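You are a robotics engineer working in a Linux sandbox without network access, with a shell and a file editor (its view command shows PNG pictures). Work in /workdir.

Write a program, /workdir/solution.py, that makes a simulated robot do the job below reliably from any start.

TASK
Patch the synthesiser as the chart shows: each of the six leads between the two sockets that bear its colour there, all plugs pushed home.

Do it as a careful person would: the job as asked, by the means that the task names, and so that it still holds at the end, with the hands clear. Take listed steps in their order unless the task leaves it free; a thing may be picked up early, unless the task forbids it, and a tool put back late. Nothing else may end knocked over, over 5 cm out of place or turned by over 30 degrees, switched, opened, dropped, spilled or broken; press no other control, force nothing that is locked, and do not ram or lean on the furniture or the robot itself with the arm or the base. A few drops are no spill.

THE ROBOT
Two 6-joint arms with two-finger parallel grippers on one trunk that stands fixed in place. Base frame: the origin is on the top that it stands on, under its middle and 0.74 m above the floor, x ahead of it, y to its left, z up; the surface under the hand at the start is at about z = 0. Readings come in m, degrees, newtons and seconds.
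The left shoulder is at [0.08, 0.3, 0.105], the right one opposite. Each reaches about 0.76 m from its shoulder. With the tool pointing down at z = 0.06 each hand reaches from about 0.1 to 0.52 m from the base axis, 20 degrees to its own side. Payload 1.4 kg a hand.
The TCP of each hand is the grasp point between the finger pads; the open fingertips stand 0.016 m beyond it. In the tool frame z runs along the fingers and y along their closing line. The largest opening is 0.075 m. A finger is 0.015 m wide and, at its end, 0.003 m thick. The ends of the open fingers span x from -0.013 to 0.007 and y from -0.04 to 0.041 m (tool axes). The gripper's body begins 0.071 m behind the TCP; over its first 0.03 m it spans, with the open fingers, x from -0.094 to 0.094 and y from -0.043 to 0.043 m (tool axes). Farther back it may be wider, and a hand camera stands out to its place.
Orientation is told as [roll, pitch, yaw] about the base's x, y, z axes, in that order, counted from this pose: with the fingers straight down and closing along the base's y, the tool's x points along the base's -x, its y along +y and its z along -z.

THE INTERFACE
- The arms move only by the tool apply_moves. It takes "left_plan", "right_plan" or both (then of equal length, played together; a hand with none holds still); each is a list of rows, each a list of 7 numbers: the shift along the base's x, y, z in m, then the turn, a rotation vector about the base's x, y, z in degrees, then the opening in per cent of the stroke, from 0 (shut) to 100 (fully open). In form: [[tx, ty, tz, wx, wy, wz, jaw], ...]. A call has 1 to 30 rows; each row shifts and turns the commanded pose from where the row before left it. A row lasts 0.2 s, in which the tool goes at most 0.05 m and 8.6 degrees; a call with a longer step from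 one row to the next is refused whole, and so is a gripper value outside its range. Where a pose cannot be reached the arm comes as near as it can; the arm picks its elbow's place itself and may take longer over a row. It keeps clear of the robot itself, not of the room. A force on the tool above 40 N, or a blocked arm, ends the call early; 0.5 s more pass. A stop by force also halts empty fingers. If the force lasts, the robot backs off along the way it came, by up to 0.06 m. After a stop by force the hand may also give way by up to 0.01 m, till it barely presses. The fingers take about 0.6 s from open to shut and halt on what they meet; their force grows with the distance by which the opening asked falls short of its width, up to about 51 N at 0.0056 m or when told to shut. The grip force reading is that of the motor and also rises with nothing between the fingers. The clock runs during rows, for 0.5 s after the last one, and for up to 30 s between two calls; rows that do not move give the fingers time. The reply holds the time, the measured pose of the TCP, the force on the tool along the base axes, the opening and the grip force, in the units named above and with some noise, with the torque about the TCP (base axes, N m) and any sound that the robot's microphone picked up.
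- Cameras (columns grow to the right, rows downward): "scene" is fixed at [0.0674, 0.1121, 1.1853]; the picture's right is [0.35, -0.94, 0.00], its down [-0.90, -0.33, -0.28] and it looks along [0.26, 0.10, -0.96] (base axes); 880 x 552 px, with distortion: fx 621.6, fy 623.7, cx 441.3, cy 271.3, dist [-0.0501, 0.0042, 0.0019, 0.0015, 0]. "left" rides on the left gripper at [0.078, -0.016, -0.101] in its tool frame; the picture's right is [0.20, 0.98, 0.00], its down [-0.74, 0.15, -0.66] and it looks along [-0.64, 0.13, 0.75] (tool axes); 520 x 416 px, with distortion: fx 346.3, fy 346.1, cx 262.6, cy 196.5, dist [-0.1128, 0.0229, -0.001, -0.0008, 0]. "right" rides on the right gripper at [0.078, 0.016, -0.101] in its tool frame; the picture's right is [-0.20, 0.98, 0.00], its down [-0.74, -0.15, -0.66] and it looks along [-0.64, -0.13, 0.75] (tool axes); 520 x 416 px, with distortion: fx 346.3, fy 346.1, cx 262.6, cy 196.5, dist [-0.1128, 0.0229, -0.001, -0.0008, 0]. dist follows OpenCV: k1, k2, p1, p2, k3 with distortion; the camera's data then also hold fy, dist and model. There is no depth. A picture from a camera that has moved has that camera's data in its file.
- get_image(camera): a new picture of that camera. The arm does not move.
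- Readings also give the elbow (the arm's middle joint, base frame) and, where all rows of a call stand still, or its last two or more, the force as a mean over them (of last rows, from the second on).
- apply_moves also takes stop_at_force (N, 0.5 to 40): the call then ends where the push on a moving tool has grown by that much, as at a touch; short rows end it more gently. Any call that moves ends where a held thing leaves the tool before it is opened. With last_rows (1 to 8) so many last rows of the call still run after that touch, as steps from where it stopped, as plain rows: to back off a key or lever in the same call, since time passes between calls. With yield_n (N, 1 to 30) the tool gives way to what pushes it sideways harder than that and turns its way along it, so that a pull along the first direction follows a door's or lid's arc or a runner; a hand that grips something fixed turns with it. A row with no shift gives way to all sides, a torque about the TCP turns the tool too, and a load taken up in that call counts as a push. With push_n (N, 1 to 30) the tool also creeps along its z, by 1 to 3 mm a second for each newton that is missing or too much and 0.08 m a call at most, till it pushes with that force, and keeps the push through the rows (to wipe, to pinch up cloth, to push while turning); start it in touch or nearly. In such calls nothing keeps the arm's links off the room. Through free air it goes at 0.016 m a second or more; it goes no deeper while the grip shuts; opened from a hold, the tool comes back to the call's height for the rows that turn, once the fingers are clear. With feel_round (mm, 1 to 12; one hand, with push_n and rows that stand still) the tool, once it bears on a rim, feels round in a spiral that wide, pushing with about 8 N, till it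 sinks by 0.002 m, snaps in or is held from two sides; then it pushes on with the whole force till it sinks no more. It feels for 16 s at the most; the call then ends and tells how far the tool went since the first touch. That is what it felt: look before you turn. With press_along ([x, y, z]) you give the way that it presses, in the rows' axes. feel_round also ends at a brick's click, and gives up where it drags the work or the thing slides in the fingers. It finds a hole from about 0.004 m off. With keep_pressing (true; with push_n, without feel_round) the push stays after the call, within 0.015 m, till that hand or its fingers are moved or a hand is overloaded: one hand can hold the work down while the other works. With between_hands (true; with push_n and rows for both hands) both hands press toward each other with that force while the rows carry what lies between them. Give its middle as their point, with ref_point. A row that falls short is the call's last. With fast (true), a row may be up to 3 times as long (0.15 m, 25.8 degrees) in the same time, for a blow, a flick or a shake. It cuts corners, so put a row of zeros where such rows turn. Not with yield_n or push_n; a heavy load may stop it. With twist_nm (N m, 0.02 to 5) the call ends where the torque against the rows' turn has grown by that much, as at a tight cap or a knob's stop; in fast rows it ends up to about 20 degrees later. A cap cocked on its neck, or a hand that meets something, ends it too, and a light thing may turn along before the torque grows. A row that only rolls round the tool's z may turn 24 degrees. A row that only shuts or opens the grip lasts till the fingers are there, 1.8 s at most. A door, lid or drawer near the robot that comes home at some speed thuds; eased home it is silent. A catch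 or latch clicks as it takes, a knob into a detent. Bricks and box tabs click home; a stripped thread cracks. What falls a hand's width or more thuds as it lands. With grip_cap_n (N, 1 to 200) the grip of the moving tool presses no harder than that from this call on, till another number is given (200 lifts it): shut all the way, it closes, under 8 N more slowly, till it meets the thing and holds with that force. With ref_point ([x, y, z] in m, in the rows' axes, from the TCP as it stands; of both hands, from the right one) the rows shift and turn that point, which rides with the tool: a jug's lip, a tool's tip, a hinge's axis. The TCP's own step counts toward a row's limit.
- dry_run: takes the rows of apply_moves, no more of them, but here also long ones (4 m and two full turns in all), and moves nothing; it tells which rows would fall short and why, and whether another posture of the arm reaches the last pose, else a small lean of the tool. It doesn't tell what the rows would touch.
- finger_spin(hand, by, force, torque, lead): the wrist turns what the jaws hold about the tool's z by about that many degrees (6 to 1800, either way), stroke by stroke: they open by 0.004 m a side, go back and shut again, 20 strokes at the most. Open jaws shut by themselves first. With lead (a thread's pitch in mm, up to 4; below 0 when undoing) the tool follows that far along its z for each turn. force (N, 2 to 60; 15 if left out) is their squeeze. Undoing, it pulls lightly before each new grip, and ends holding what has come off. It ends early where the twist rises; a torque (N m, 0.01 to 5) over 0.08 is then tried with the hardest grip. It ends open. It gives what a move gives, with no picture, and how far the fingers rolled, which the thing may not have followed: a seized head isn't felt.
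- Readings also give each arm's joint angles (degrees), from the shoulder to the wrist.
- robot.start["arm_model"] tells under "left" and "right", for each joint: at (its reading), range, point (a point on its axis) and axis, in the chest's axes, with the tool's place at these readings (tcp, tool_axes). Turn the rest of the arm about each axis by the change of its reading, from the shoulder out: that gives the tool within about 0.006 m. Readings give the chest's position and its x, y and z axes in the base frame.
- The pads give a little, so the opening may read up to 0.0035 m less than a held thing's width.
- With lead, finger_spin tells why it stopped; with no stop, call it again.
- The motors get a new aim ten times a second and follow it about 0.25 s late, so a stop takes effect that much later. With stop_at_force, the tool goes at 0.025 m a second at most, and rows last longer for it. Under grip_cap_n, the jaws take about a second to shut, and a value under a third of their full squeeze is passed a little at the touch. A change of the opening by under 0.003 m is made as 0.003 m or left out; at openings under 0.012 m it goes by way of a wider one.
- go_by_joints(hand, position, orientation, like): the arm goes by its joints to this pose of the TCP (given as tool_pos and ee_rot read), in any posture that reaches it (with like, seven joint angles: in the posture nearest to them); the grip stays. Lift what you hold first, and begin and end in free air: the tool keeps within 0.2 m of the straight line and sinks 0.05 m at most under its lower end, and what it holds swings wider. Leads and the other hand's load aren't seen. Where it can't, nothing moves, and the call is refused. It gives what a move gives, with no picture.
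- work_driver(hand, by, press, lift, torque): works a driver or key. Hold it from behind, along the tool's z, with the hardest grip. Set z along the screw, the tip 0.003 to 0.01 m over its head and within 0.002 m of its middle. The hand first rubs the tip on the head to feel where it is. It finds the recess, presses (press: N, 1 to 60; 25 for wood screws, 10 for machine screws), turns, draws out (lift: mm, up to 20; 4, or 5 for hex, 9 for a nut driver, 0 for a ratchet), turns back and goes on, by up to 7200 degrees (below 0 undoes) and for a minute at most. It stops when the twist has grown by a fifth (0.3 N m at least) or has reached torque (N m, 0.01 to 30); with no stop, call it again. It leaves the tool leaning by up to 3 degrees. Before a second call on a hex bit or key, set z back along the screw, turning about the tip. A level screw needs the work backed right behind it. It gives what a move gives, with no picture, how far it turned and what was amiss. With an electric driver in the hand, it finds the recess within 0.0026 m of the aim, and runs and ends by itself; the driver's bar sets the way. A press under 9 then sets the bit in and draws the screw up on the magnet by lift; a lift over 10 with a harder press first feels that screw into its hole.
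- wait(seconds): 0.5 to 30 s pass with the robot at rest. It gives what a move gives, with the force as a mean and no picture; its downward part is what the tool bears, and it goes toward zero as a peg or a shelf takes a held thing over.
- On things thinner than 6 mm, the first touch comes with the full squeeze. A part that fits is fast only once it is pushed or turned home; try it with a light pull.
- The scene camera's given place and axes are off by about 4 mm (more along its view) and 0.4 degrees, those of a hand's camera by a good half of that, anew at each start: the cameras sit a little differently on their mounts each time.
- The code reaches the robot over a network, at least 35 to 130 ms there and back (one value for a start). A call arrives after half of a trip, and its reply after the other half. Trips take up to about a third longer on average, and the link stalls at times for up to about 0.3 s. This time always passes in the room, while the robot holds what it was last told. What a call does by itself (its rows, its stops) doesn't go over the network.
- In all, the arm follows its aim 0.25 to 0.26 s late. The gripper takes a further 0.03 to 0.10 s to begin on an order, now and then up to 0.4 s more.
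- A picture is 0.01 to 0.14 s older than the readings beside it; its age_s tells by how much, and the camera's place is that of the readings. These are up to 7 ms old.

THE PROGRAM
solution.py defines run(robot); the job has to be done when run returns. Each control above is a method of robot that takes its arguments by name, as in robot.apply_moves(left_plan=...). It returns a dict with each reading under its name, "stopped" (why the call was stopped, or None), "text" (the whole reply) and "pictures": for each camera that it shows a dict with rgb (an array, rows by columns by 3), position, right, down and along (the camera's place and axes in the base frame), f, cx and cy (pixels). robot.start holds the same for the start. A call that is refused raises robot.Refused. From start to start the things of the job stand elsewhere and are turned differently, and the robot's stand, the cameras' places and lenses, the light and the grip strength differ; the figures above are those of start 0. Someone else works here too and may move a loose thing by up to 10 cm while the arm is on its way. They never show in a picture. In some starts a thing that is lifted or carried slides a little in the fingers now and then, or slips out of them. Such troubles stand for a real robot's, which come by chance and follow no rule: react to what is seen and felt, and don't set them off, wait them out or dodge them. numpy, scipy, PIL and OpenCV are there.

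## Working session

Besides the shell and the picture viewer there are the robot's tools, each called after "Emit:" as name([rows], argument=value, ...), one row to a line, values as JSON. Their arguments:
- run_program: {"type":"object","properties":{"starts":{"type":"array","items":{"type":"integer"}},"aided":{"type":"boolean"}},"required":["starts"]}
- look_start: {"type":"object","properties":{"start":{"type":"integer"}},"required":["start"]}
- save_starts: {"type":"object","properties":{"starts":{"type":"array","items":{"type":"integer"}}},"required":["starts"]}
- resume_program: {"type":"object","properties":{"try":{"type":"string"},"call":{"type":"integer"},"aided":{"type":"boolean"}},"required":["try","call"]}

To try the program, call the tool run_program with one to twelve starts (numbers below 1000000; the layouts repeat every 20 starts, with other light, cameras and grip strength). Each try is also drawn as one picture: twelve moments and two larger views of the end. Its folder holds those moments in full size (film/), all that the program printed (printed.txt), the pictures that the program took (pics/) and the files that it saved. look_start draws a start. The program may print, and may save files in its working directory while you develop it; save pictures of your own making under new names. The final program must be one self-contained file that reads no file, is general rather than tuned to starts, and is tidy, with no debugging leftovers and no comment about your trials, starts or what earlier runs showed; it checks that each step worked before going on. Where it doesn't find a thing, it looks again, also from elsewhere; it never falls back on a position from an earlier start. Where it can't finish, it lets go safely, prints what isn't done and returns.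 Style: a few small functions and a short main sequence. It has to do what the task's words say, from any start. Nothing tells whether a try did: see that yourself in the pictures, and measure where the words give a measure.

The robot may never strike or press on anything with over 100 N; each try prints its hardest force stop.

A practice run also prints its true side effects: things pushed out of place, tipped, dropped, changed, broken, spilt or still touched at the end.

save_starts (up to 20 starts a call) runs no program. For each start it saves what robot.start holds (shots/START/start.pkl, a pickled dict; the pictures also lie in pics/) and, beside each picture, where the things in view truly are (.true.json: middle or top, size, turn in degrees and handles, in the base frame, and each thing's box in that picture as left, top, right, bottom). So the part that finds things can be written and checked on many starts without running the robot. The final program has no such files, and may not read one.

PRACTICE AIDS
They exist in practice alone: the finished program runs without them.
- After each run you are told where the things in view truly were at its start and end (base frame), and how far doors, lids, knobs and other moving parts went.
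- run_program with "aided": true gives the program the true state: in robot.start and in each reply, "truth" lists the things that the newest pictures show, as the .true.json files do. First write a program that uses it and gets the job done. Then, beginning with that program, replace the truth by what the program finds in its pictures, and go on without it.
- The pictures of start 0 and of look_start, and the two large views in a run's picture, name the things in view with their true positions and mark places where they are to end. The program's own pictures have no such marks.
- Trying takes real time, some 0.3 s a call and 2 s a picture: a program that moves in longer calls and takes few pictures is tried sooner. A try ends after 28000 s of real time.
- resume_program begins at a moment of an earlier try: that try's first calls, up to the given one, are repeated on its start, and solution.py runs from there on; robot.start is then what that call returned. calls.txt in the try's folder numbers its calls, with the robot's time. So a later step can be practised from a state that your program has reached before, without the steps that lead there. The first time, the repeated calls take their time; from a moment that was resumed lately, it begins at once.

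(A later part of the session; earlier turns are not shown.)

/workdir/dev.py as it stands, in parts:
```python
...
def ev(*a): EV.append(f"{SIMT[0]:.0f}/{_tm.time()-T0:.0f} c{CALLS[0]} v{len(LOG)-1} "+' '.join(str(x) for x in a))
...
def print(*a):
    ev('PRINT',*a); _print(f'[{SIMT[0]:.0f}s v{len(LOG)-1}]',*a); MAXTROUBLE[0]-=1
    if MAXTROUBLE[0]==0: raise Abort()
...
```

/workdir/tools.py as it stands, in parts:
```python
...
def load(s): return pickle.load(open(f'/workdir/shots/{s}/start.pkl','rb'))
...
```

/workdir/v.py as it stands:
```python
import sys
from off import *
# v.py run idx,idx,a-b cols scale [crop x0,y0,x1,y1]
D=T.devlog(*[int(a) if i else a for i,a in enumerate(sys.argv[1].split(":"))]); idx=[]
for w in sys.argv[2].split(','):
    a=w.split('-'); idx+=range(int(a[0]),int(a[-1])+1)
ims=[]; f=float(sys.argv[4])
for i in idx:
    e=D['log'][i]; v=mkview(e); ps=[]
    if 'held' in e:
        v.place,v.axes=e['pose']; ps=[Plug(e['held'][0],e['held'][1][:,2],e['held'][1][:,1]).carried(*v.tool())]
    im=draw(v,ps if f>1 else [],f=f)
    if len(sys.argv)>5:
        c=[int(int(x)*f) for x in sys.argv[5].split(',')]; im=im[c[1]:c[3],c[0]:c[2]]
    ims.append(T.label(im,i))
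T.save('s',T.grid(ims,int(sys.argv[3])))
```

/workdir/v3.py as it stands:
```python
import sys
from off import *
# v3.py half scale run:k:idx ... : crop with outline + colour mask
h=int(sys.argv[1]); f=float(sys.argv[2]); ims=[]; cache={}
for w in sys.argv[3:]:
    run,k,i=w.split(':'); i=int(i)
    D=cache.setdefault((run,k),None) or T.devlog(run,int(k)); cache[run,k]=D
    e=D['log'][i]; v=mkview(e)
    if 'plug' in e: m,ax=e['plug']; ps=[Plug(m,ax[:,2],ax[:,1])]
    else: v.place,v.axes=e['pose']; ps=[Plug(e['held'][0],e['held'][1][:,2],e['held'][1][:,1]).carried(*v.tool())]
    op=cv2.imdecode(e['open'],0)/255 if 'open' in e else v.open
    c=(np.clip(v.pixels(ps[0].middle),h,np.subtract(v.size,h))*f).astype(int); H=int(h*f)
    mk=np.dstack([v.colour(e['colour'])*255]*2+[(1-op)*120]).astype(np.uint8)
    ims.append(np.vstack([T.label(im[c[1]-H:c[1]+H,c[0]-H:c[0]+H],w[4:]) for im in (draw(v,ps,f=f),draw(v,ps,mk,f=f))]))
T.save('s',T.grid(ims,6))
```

```bash
cd /workdir && cat > g.sh <<'EOF'
#!/bin/bash
awk -v a=$2 -v b=$3 '{c=substr($2,2)+0} c>=a&&c<=b' runs/$1/ev.txt | grep -v "loose_plugs\|fit_loose" | cut -d' ' -f2- | sed 's/  */ /g' | cut -c1-${4:-200}
EOF
chmod +x g.sh; ./g.sh 050_start10 165 240 260; echo; ./g.sh 050_start10 660 676 300; python3 -c "
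import pickle,numpy as np
np.set_printoptions(precision=3,suppress=True,linewidth=200)
for s in (10,3,7):
    D=pickle.load(open(f'runs/050_start{s}/log.pkl','rb')); print(D['errors'])"; python3 v3.py 70 1.6 050_start10:0:{47,48,49,50,51,52,53,127,128,129}
```

```text
c167 v45 grip left w0.0109
c168 v45 take left a90 l0 w0.0109
c168 v45 best_meetings span350 [250. 250. 220.] h-148 d35 [250. 250. 220.] h-76 d48
c172 v46 refit rH d[4.2 0.7 1.8] t10 m0.90 [245. 251. 222.] h-141 d44 err[ 1. -0. -4.] T53/193 q[ 54 27 -18 28 45 25]
c174 v47 refit rH d[-1.6 1.1 0.3] t2 m0.92 [246. 252. 221.] h-142 d42 err[-0. 1. -4.] T53/193 q[ 61 17 26 -42 24 37]
c177 v47 grip right w0.0064
c182 v48 refit rH d[-0.1 -0.8 -2.8] t5 m0.90 [248. 252. 223.] h-136 d45 err[-1. 0. -5.] T52/193 q[ 55 26 -19 29 44 16]
c184 v49 refit rH d[0.6 1.2 0.2] t3 m0.90 [247. 253. 223.] h-137 d43 err[ 0. 2. -5.] T52/193 q[ 59 17 25 -42 27 34]
c187 v49 grip right w0.0026
c193 v50 refit lH d[ 9.1 1.4 15.1] t1 m0.91 [252. 234. 211.] h-76 d49 err[ 4. -1. 14.] T40/170 q[ 47 -52 39 72 -66 16]
c195 v51 refit lH d[-10.1 -26.9 -12.7] t1 m0.97 [278. 250. 219.] h-76 d50 err[ -6. -28. 2.] T40/170 q[ 19 -22 19 84 -46 18]
c197 v52 refit lH d[ 4. 15. 6.8] t4 m0.86 [263. 242. 213.] h-83 d51 err[ -2. -14. 8.] T40/170 q[ 21 -16 11 85 -46 17]
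c199 v53 refit lH d[ 1.1 -1.1 -0.4] t3 m0.85 [264. 242. 214.] h-87 d51 err[ -1. -15. 6.] T40/170 q[ 21 -19 15 83 -46 18]
c202 v53 grip left w0.0109
c208 v54 held_plug T0/z121 yellow [ 1.4 3.4 -0.4] tip(0, 1)[-3.1 2.9 26.7] sw-1
c210 v55 held_plug T0/z104 yellow [ 1.4 3.2 -0.3] tip(0, 1)[-2.4 -0.3 9. ] sw0
c212 v56 held_plug T1/z101 yellow [ 1.4 3.3 -0.3] tip(0, 1)[-1.2 -0.3 6.2] sw0
c213 v56 rock 14 6.4: -8.3/4 False

c661 v126 refit rH d[ 0.5 -0.1 -0.4] t6 m0.87 [250. 203. 222.] h-143 d27 err[ 1. -1. -4.] T60/202 q[ 49 27 -22 44 56 12]
c663 v127 refit rH d[-1.8 -0.5 -0. ] t7 m0.84 [252. 202. 221.] h-148 d21 err[-0. -1. -4.] T60/202 q[ 55 9 29 -27 31 48]
c666 v127 grip right w0.0026
c672 v128 refit lH d[1.9 0.9 8.6] t1 m0.95 [248. 195. 217.] h-92 d42 err[ 0. -1. 7.] T47/148 q[ 34 -43 42 71 -76 23]
c674 v129 refit lH d[ -7.9 -22.1 -9.9] t1 m0.87 [271. 200. 225.] h-92 d43 err[ -8. -22. -3.] T47/148 q[ 12 -16 16 84 -56 36]
c675 v129 ! None ['left hand out of reach, approached as far as the arm can: row 2 (row 2: joint 4 at its end (1 is at the shoulder); short by 0.006 m and 2.0 degrees)']
c675 v129 PRINT Lead between sockets (2, 2) and (4, 1): the left arm stopped short: None.
{'left': array([ 0.046,  0.289, -0.05 , -4.781,  1.123, -7.122, -0.336, -0.166,  0.056, -0.001, -0.002,  0.001, -0.022,  0.002,  0.005]), 'right': array([-0.222,  0.689, -0.012, -3.19 ,  0.011,  0.576, -0.09 , -0.413, -0.033,  0.   ,  0.001, -0.001, -0.013,  0.   ,  0.006])}
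{'left': array([ 0.59 ,  0.149,  0.284,  0.993, -0.771, -1.915, -0.136, -0.506,  0.045,  0.001, -0.002, -0.001,  0.005,  0.003,  0.002]), 'right': array([-0.773,  0.922, -0.381,  1.964,  1.552, -1.632,  0.075, -0.028, -0.009,  0.   ,  0.   , -0.002,  0.007,  0.001, -0.003])}
{'left': array([ 0.056,  0.19 ,  0.012,  2.037,  0.655,  1.2  , -0.153, -0.163,  0.026, -0.002, -0.   ,  0.002,  0.008, -0.002, -0.002]), 'right': array([-0.385,  0.884,  0.189,  1.556,  0.484, -2.697,  0.037, -0.022, -0.063,  0.001,  0.002,  0.   ,  0.008,  0.002,  0.002])}
```

View /workdir/tmp/s.png

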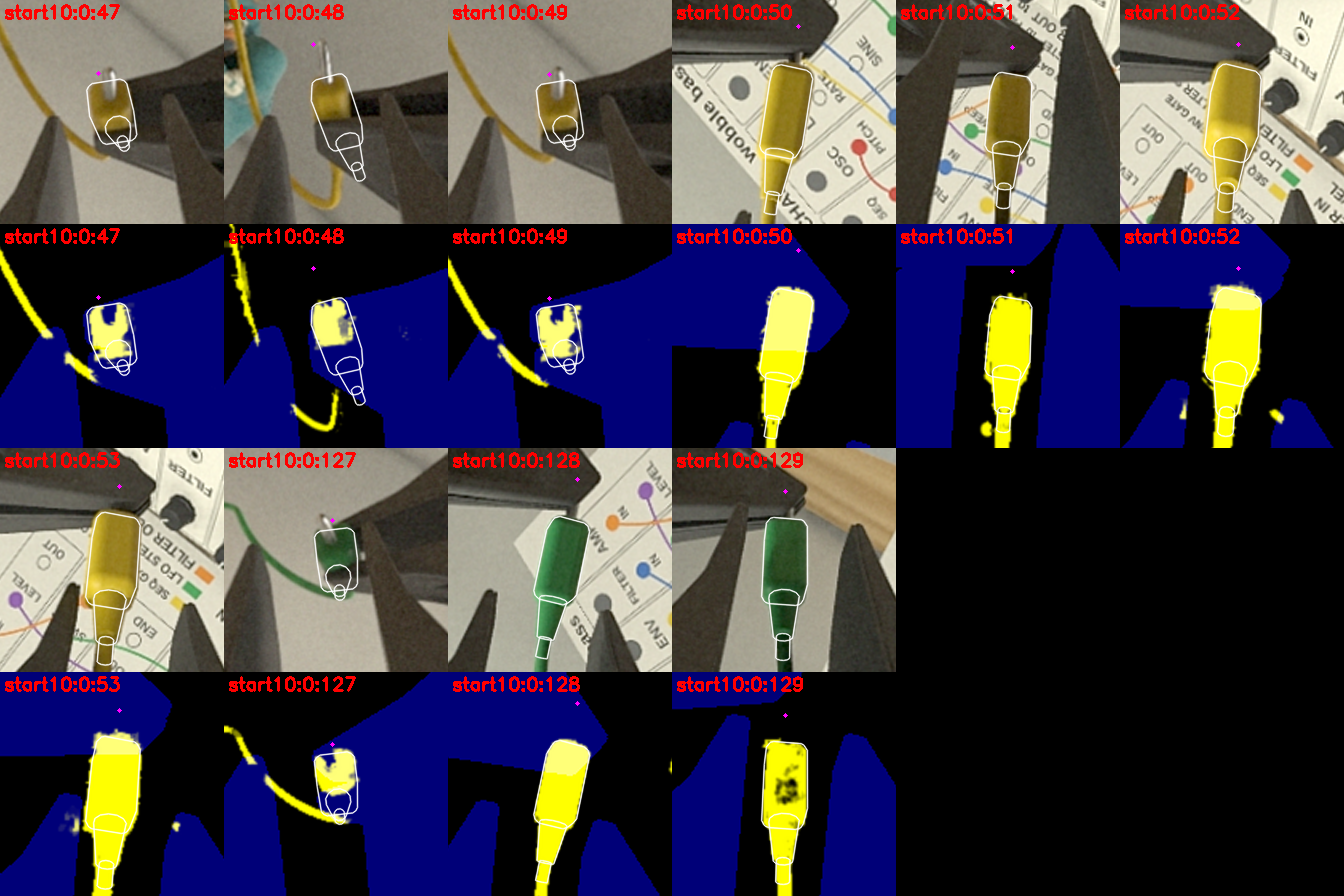

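```bash
cd /workdir && cat > e41.py <<'EOF'
import re,glob,sys,numpy as np
for f in sorted(glob.glob(f'runs/{sys.argv[1]}*/ev.txt')):
    rows=[]
    for l in open(f):
        w=l.split()
        if len(w)>5 and w[3]=='refit' and 'err' in l:
            e=np.array([float(x) for x in re.search(r'err\[([^\]]*)\]',l).group(1).split()]); q=np.array([float(x) for x in re.search(r'q\[([^\]]*)\]',l).group(1).split()])
            rows.append((w[2],w[4],e,q))
    print(f.split('/')[1],len(rows))
    for v,k,e,q in rows:
        if 11<np.linalg.norm(e)<60 or (q[3]>80 and 'start10' in f): print('   ',v,k,e.astype(int),q.astype(int),int(q[1:4].sum()))
EOF
python3 e41.py 050
```

```text
050_start10 79
    v37 lH [ 1  0 -2] [ -2  15  -7  82 -50  19] 90
    v50 lH [ 4 -1 14] [ 47 -52  39  72 -66  16] 59
    v51 lH [ -6 -28   2] [ 19 -22  19  84 -46  18] 81
    v52 lH [ -2 -14   8] [ 21 -16  11  85 -46  17] 80
    v53 lH [ -1 -15   6] [ 21 -19  15  83 -46  18] 79
    v77 lH [ 0 -4 -1] [  2  -7  -1  85 -37   9] 77
    v89 lH [ 1 -2 -2] [ -1  -5  -3  85 -33   8] 77
    v129 lH [ -8 -22  -3] [ 12 -16  16  84 -56  36] 84
    v137 lH [ 1 -4 -1] [-10 -17   8  82 -27 -32] 73
    v184 rL [-4  0  3] [  0  33 -10  81  -2 -13] 104
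050_start12 86
050_start17 59
050_start2 75
050_start3 64
050_start5 71
    v129 lL [-3 36 -5] [-58  30  -7  66  -1 -59] 89
050_start7 60
050_start9 64
```

```bash
cd /workdir && python3 - <<'EOF'
import pickle,numpy as np
D=pickle.load(open('runs/050_start10/log.pkl','rb'))
for i in (36,37,50,51,52,53,77,89,128,129,137): print(i,D['log'][i]['force'],end='; ')
EOF
echo; ls runs/050_start10/film; python3 v.py 050_start10 50-53 4 0.8; cp tmp/s.png tmp/a.png; python3 v.py 050_start10 126-129 4 0.8; python3 -c "
import cv2,numpy as np
a=cv2.imread('tmp/a.png');b=cv2.imread('tmp/s.png');cv2.imwrite('tmp/s.png',np.vstack([a,b]))"
```

```text
36 [-0.2, 0.7, 0.4]; 37 [-3.0, 0.4, -1.8]; 50 [1.2, -4.3, -4.4]; 51 [-2.6, -0.6, -1.8]; 52 [-1.7, -1.6, -1.2]; 53 [0.9, 0.2, 1.5]; 77 [-5.5, -0.7, -5.2]; 89 [-2.9, 0.7, -2.5]; 128 [-0.5, 1.9, 0.5]; 129 [-3.3, -4.8, -5.2]; 137 [-0.2, -1.5, 0.6]; 
00_0s.png
01_66s.png
02_140s.png
03_212s.png
04_342s.png
05_537s.png
06_824s.png
07_1074s.png
08_1324s.png
09_1553s.png
10_1927s.png
11_2262s.png
```

View /workdir/tmp/s.png

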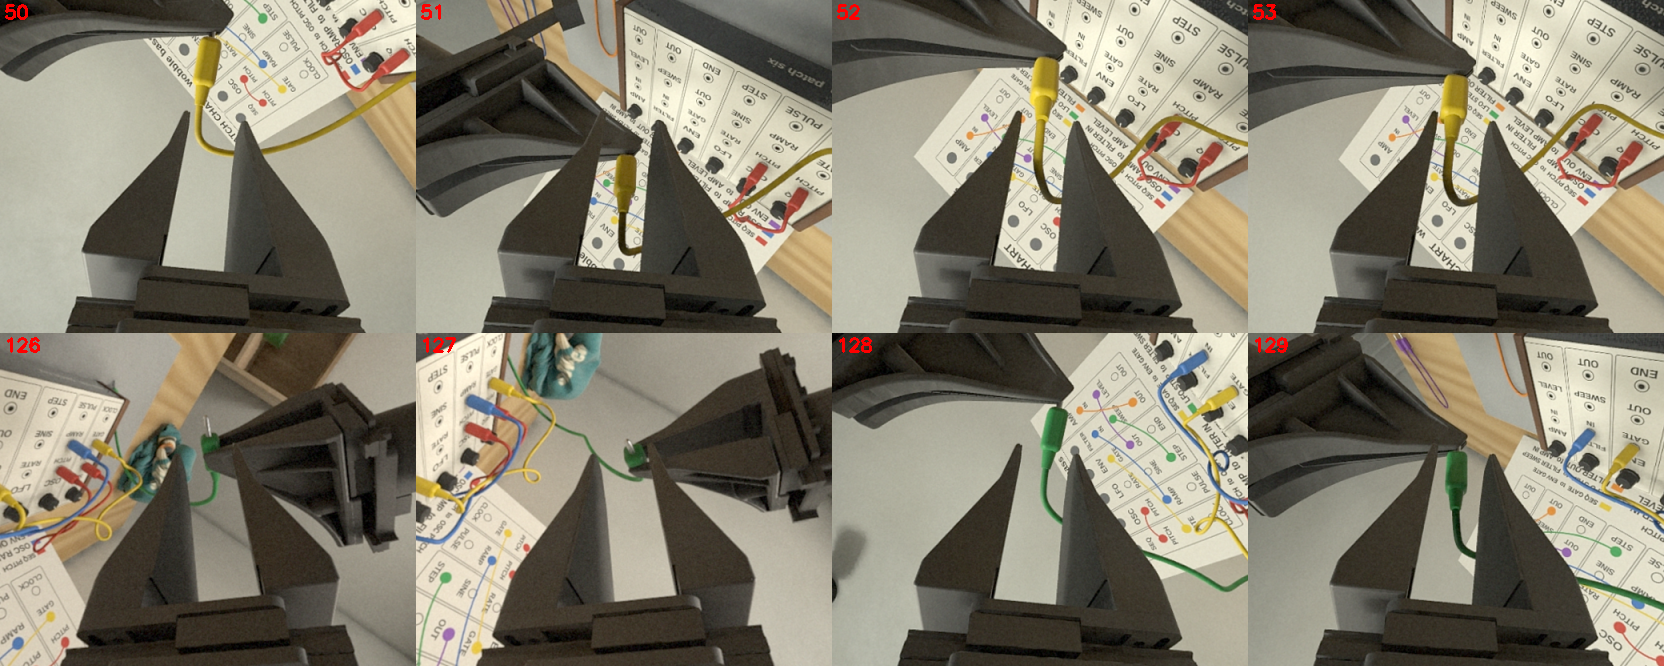

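```bash
cd /workdir && ./g.sh 050_start5 590 632 150; echo; ./g.sh 050_start9 560 570 150; echo; ./g.sh 050_start2 750 780 150; echo; ./g.sh 050_start12 92 126 150;  python3 v3.py 70 1.2 050_start5:0:{142,143,144,152,153} 050_start9:0:{144,145} 050_start2:0:{181,182,183,184,185,186} 050_start12:0:{30,31,32,33,34,35}
```

```text
c593 v141 refit rL d[ 1. -1.4 4.1] t2 m0.87 [ 380. -153. 21.] h-112 d2 q[ 30 28 -9 75 -5 -37]
c595 v142 refit rL d[ 6. 1.6 11.1] t17 m0.59 [ 378. -164. 15.] h-108 d18 q[ 16 4 27 41 21 -48]
c597 v143 refit rL d[ 2.3 -0.6 6.3] t5 m0.55 [ 376. -168. 11.] h-112 d21 q[ 5 0 39 30 38 -59]
c599 v144 refit rL d[ 0.6 -1.2 1.5] t2 m0.50 [ 374. -169. 10.] h-112 d23 q[ 2 -1 43 25 41 -58]
c602 v144 grip right w0.0
c607 v145 refit rL d[ -0.3 -0.2 -11. ] t5 m0.62 [ 378. -160. 14.] h-107 d25 q[ 18 8 20 50 12 -48]
c609 v146 refit rL d[2.4 1.3 8.5] t5 m0.54 [ 377. -166. 8.] h-112 d25 q[ 1 1 43 24 45 -62]
c611 v147 refit rL d[ 0.3 -0.4 1. ] t1 m0.55 [ 376. -167. 8.] h-113 d25 q[ 0 1 45 23 46 -63]
c611 v147 PRINT Lead between sockets (5, 0) and (4, 2): the plug does not lie as it seemed to.
c611 v147 ----- start orange
c615 v149 measure ok [ 381. -150. 16.] h-111 d1
c619 v150 refit lL d[-1. 4.4 -0.8] t2 m0.93 [ 386. -151. 17.] h-110 d3 q[ -48 26 11 19 -7 -111]
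c621 v151 refit lL d[-0.1 0.5 -2.7] t3 m0.93 [ 387. -148. 17.] h-111 d6 q[ -44 57 -47 73 -17 -114]
c624 v151 grip left w0.011
c625 v151 take left a70 l0 w0.011
c625 v151 best_meetings span125 [350. 50. 220.] h-167 d17 [350. 50. 220.] h-109 d38
c629 v152 refit rH d[ -0.3 -4.5 -14.7] t7 m0.93 [363. 51. 224.] h-173 d12 err[-3. -4. 1.] T77/19 q[ 38 14 -24 67 26 27]
c631 v153 refit rH d[0.7 1. 0.2] t3 m0.00 [363. 52. 224.] h-175 d12 err[-2. -3. 1.] T77/19 q[49 -9 14 26 -3 48]
c631 v153 PRINT Lead between sockets (5, 0) and (4, 2): the plug is not where it should be.

c561 v144 refit lL d[0.2 0.1 0.7] t4 m0.87 [201. 50. 18.] h180 d3 q[-53 8 23 58 -2 -57]
c564 v144 grip left w0.0112
c565 v144 take left a90 l0 w0.0112
c565 v144 best_meetings span208 [200. 50. 220.] h179 d-3 [200. 50. 220.] h-123 d28
c569 v145 refit rH d[ 2.5 0.1 -0. ] t6 m0.91 [200. 52. 225.] h175 d-8 q[ 47 -15 16 47 34 60]
c569 v145 PRINT Lead between sockets (4, 2) and (5, 0): the plug does not lie as it seemed to.

c751 v181 refit rL d[-0.2 -0.1 -0.4] t10 m0.77 [ 424. -274. 4.] h-157 d-10 err[ 2. -0. 1.] T90/210 q[ 18 3 38 25 -22 -24]
c753 v182 refit rL d[0.4 0.7 0.6] t9 m0.84 [ 424. -275. 4.] h-150 d-4 err[2. 0. 2.] T90/210 q[ 3 18 12 51 4 -19]
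c756 v182 grip right w0.0104
c761 v183 refit rL d[-0. 1. -0.3] t6 m0.76 [ 424. -275. 4.] h-147 d-10 err[ 2. -0. 1.] T90/211 q[-14 33 -7 73 35 -36]
c763 v184 refit rL d[-0.5 -0.8 -0.8] t4 m0.86 [ 425. -274. 4.] h-149 d-7 err[ 2. -1. 1.] T90/211 q[ 0 20 10 53 9 -30]
c766 v184 grip right w0.0
c771 v185 refit rL d[-3.4 -9.1 -3.6] t5 m0.75 [ 423. -264. 7.] h-154 d-9 err[-1. 0. 2.] T90/203 q[-13 35 -11 77 33 -36]
c773 v186 refit rL d[ 1.2 -0.7 1.7] t3 m0.83 [ 421. -265. 6.] h-157 d-9 err[ 0. -0. 4.] T90/203 q[ 3 18 12 51 6 -21]
c776 v186 grip right w0.0
c779 v186 PRINT Lead between sockets (3, 1) and (5, 1): the right hand did not get hold of the plug.
c779 v186 ----- start purple

c92 v29 grip left w0.0112
c93 v29 take left a80 l0 w0.0108
c93 v29 best_meetings span193 [350. 100. 220.] h-126 d47 [350. 100. 220.] h-109 d45
c97 v30 refit rH d[ 4.1 -0.1 -1.2] t7 m0.81 [346. 104. 223.] h-134 d43 err[-2. 1. -4.] T44/255 q[ 36 20 -24 59 44 -16]
c99 v31 refit rH d[-0.9 1.1 0.3] t1 m0.88 [347. 105. 222.] h-134 d42 err[-3. 2. -4.] T44/255 q[ 37 1 32 -17 40 19]
c102 v31 grip right w0.0112
c107 v32 refit rH d[ 0.3 -0.2 -0.9] t1 m0.85 [347. 105. 223.] h-132 d42 err[-3. 2. -5.] T44/255 q[ 36 21 -26 63 43 -10]
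c109 v33 refit rH d[-0.3 0.9 0.2] t2 m0.87 [347. 106. 222.] h-133 d41 err[-2. 4. -5.] T44/255 q[ 37 1 31 -16 41 17]
c112 v33 grip right w0.0108
c117 v34 refit rH d[ 0.8 -0. -0.2] t2 m0.86 [347. 106. 222.] h-131 d42 err[-3. 3. -6.] T44/255 q[ 36 23 -29 65 43 -10]
c119 v35 refit rH d[-0.6 0.1 0. ] t1 m0.90 [347. 106. 222.] h-130 d42 err[-3. 3. -6.] T44/255 q[ 36 0 31 -14 42 16]
c122 v35 grip right w0.0104
c125 v35 PRINT Lead between sockets (0, 0) and (1, 0): the right hand did not get hold of the plug.
```

View /workdir/tmp/s.png

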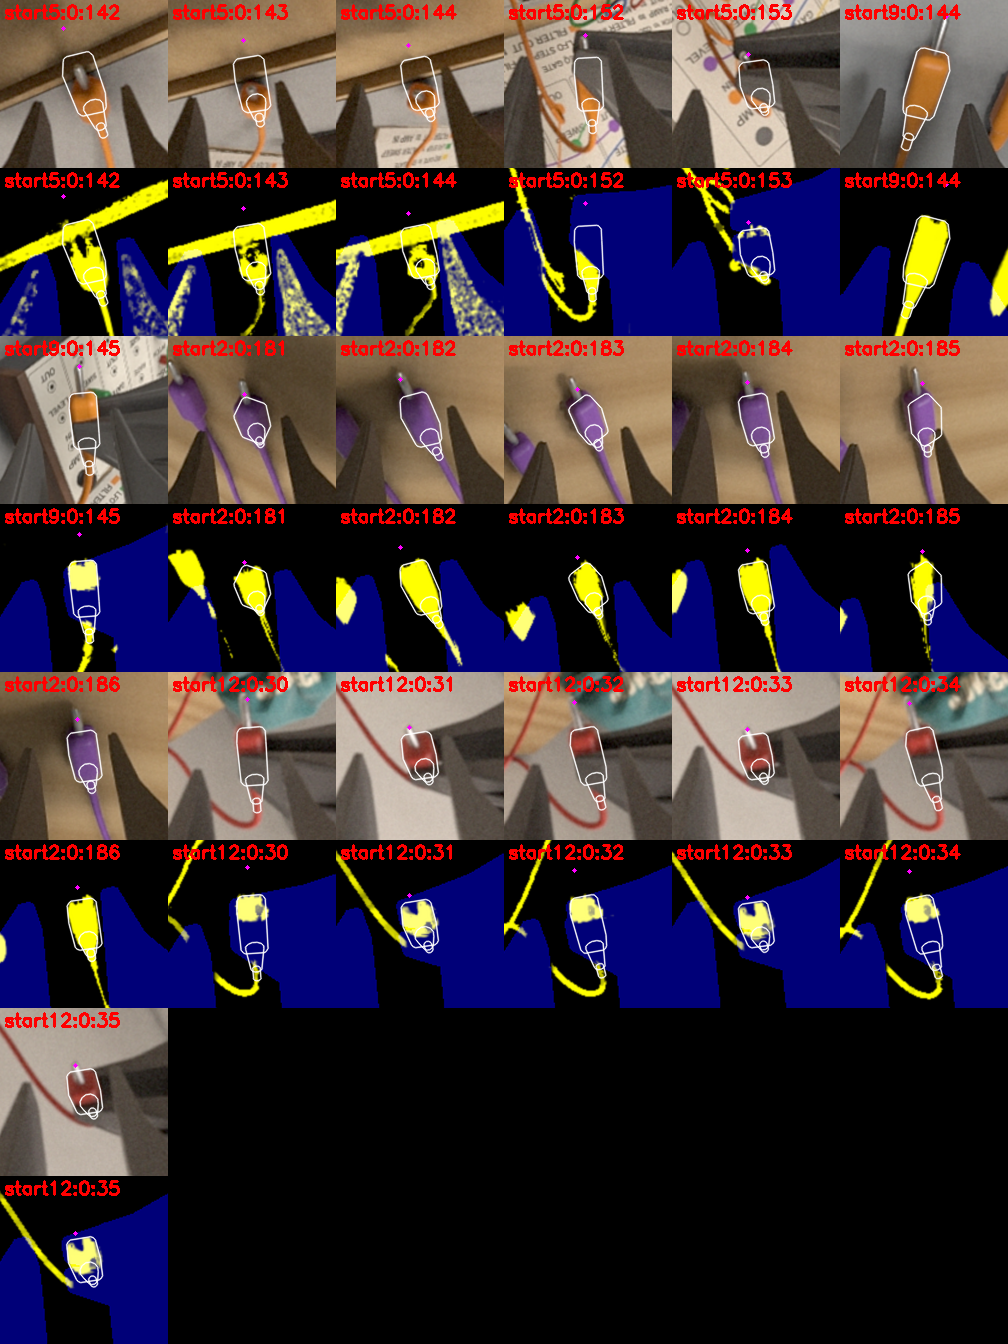

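```bash
cd /workdir && cat > e42.py <<'EOF'
import re,glob,sys,numpy as np
np.set_printoptions(precision=1,suppress=True,linewidth=200)
R={}
for f in sorted(glob.glob(f'runs/{sys.argv[1]}*/ev.txt')):
    last=None;first=True;prev=None
    for l in open(f):
        w=l.split()
        if len(w)<5: continue
        if w[3] in('take','best_meetings','-----'): first=True
        if w[3]=='refit':
            last=(w[4],np.array([float(x) for x in re.search(r'err\[([^\]]*)\]',l).group(1).split()])) if 'err' in l else None
        if w[3]=='grip' and last is not None:
            wd=float(w[5][1:])*1000
            if last[0][0]=='r':
                if first: R.setdefault(last[0],[]).append((f.split('/')[1][9:],*last[1],wd))
                first=False
            else: R.setdefault(last[0],[]).append((f.split('/')[1][9:],*last[1],wd))
            last=None
for k,v in R.items():
    a=np.array([x[1:] for x in v]); a=a[np.abs(a[:,:3]).max(1)<15]; print(k,len(a),a[:,:3].mean(0),a[:,:3].std(0))
    if k[0]=='r':
        for s in sorted({x[0] for x in v}): print('   ',s,' '.join(f'{x[3]:.0f}:{x[4]:.1f}' for x in v if x[0]==s))
EOF
python3 e42.py 050
```

```text
rL 30 [ 1.1  0.  -0.5] [2.4 1.4 2.7]
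    10 -2:10.9 -2:10.9 4:1.9
    12 0:2.0 0:10.8 3:2.0 -9:10.8
    17 4:2.2 -4:10.8 3:2.2
    2 -3:10.8 -1:1.8 2:10.4 -1:10.8 -1:1.8
    3 -1:1.9 -2:10.5 4:1.9 -2:1.9 -1:10.9
    5 -2:1.9 -2:11.0 -2:9.9
    7 1:1.9 1:1.9 0:1.9 2:1.9
    9 -3:2.2 -2:10.8 1:10.8
lH 85 [ 0.1 -4.1 -2.5] [1.2 1.5 1.8]
lL 59 [-2.1  0.  -0.8] [2.5 1.9 2.2]
rH 59 [ 0.1  1.1 -3.9] [2.  2.  2.2]
    10 -2:2.2 -4:6.4 -3:2.2 -3:2.2 -4:10.9 -4:2.6 -3:1.9 -0:10.2 -4:1.9
    12 -4:11.2 -5:6.8 -5:2.4 -6:10.0 -7:2.0 -6:2.0 -3:2.4 -1:2.0 -5:2.0
    17 -6:2.2 -4:2.2 -4:2.2 -3:2.2 -6:2.2 -4:2.2 -3:2.2
    2 -5:10.8 -6:10.8 -0:10.8 -6:2.2 -7:10.8 -6:10.8
    3 -5:2.1 -6:2.1 -6:1.9 -6:2.1 -0:2.1 -23:1.9 1:2.1
    5 -4:6.8 -4:2.3 -3:1.9 -4:1.9 -5:1.9 -4:1.9 -6:2.7 -0:2.3
    7 -6:2.2 -5:2.2 2:2.2 -6:2.0 -5:2.0 -4:3.0 1:2.0
    9 -3:2.5 -5:10.8 1:2.2 -5:2.2 -4:2.2 -4:2.9 -5:2.2
```

```bash
cd /workdir && awk '{c=substr($2,2)+0} c>=976&&c<=1001' runs/050_start10/ev.txt | cut -d' ' -f2- | sed 's/  */ /g' | cut -c1-130; ./g.sh 050_start17 661 688 150; python3 - <<'EOF'
import pickle
D=pickle.load(open('/workdir/runs/050_start10/log.pkl','rb'))
for i in range(193,203): print(i,[(t['centre'],t['tilt']) for t in D['log'][i]['truth'] if t['name']=='purple plug' and abs(t['centre'][2]-0.072)>0.002],end=' ')
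EOF
python3 v.py 050_start10 193-202 5 0.65
```

```text
c976 v192 plug_in ===== purple (5, 1)
c976 v192 ----- start purple
c1001 v202 PRINT Lead between sockets (5, 1) and (3, 1): no loose plug of this lead was found.
c661 v163 plug_in ===== orange (4, 2)
c661 v163 ----- start purple
c666 v165 measure ok PAIR[ 439. -200. 5.] h-54 d6
c671 v165 spread PAIR[ 439. -200. 5.] h-54 d6
c675 v167 measure ok [ 447. -198. 5.] h-59 d9
c680 v168 refit lL d[-7.1 8.2 5.4] t8 m0.70 [ 457. -199. 11.] h-52 d13 err[-5. 7. 6.] T83/-60 q[-65 51 -25 19 33 28]
c682 v169 refit lL d[ 1.9 -2.8 -1.8] t5 m0.74 [ 454. -199. 9.] h-56 d11 err[-3. 4. 4.] T83/-60 q[-55 59 -49 40 6 14]
c684 v170 refit lL d[-0.2 -1.5 0.3] t6 m0.57 [ 453. -200. 9.] h-54 d16 err[-4. 3. 4.] T83/-60 q[-55 60 -48 40 6 13]
c687 v170 grip left w0.0108
c687 v170 PRINT Lead between sockets (3, 1) and (5, 1): the left hand cannot reach [ 0.45 -0.199 0.038].
193 [([0.294, -0.128, 0.01], 80)] 194 [([0.294, -0.128, 0.01], 80)] 195 [([0.294, -0.128, 0.01], 80)] 196 [([0.294, -0.128, 0.01], 80)] 197 [([0.294, -0.128, 0.01], 80)] 198 [([0.294, -0.128, 0.01], 80)] 199 [([0.294, -0.128, 0.01], 80)] 200 [([0.294, -0.128, 0.01], 80)] 201 [([0.294, -0.128, 0.01], 80)] 202 [([0.294, -0.128, 0.01], 80)] 
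```

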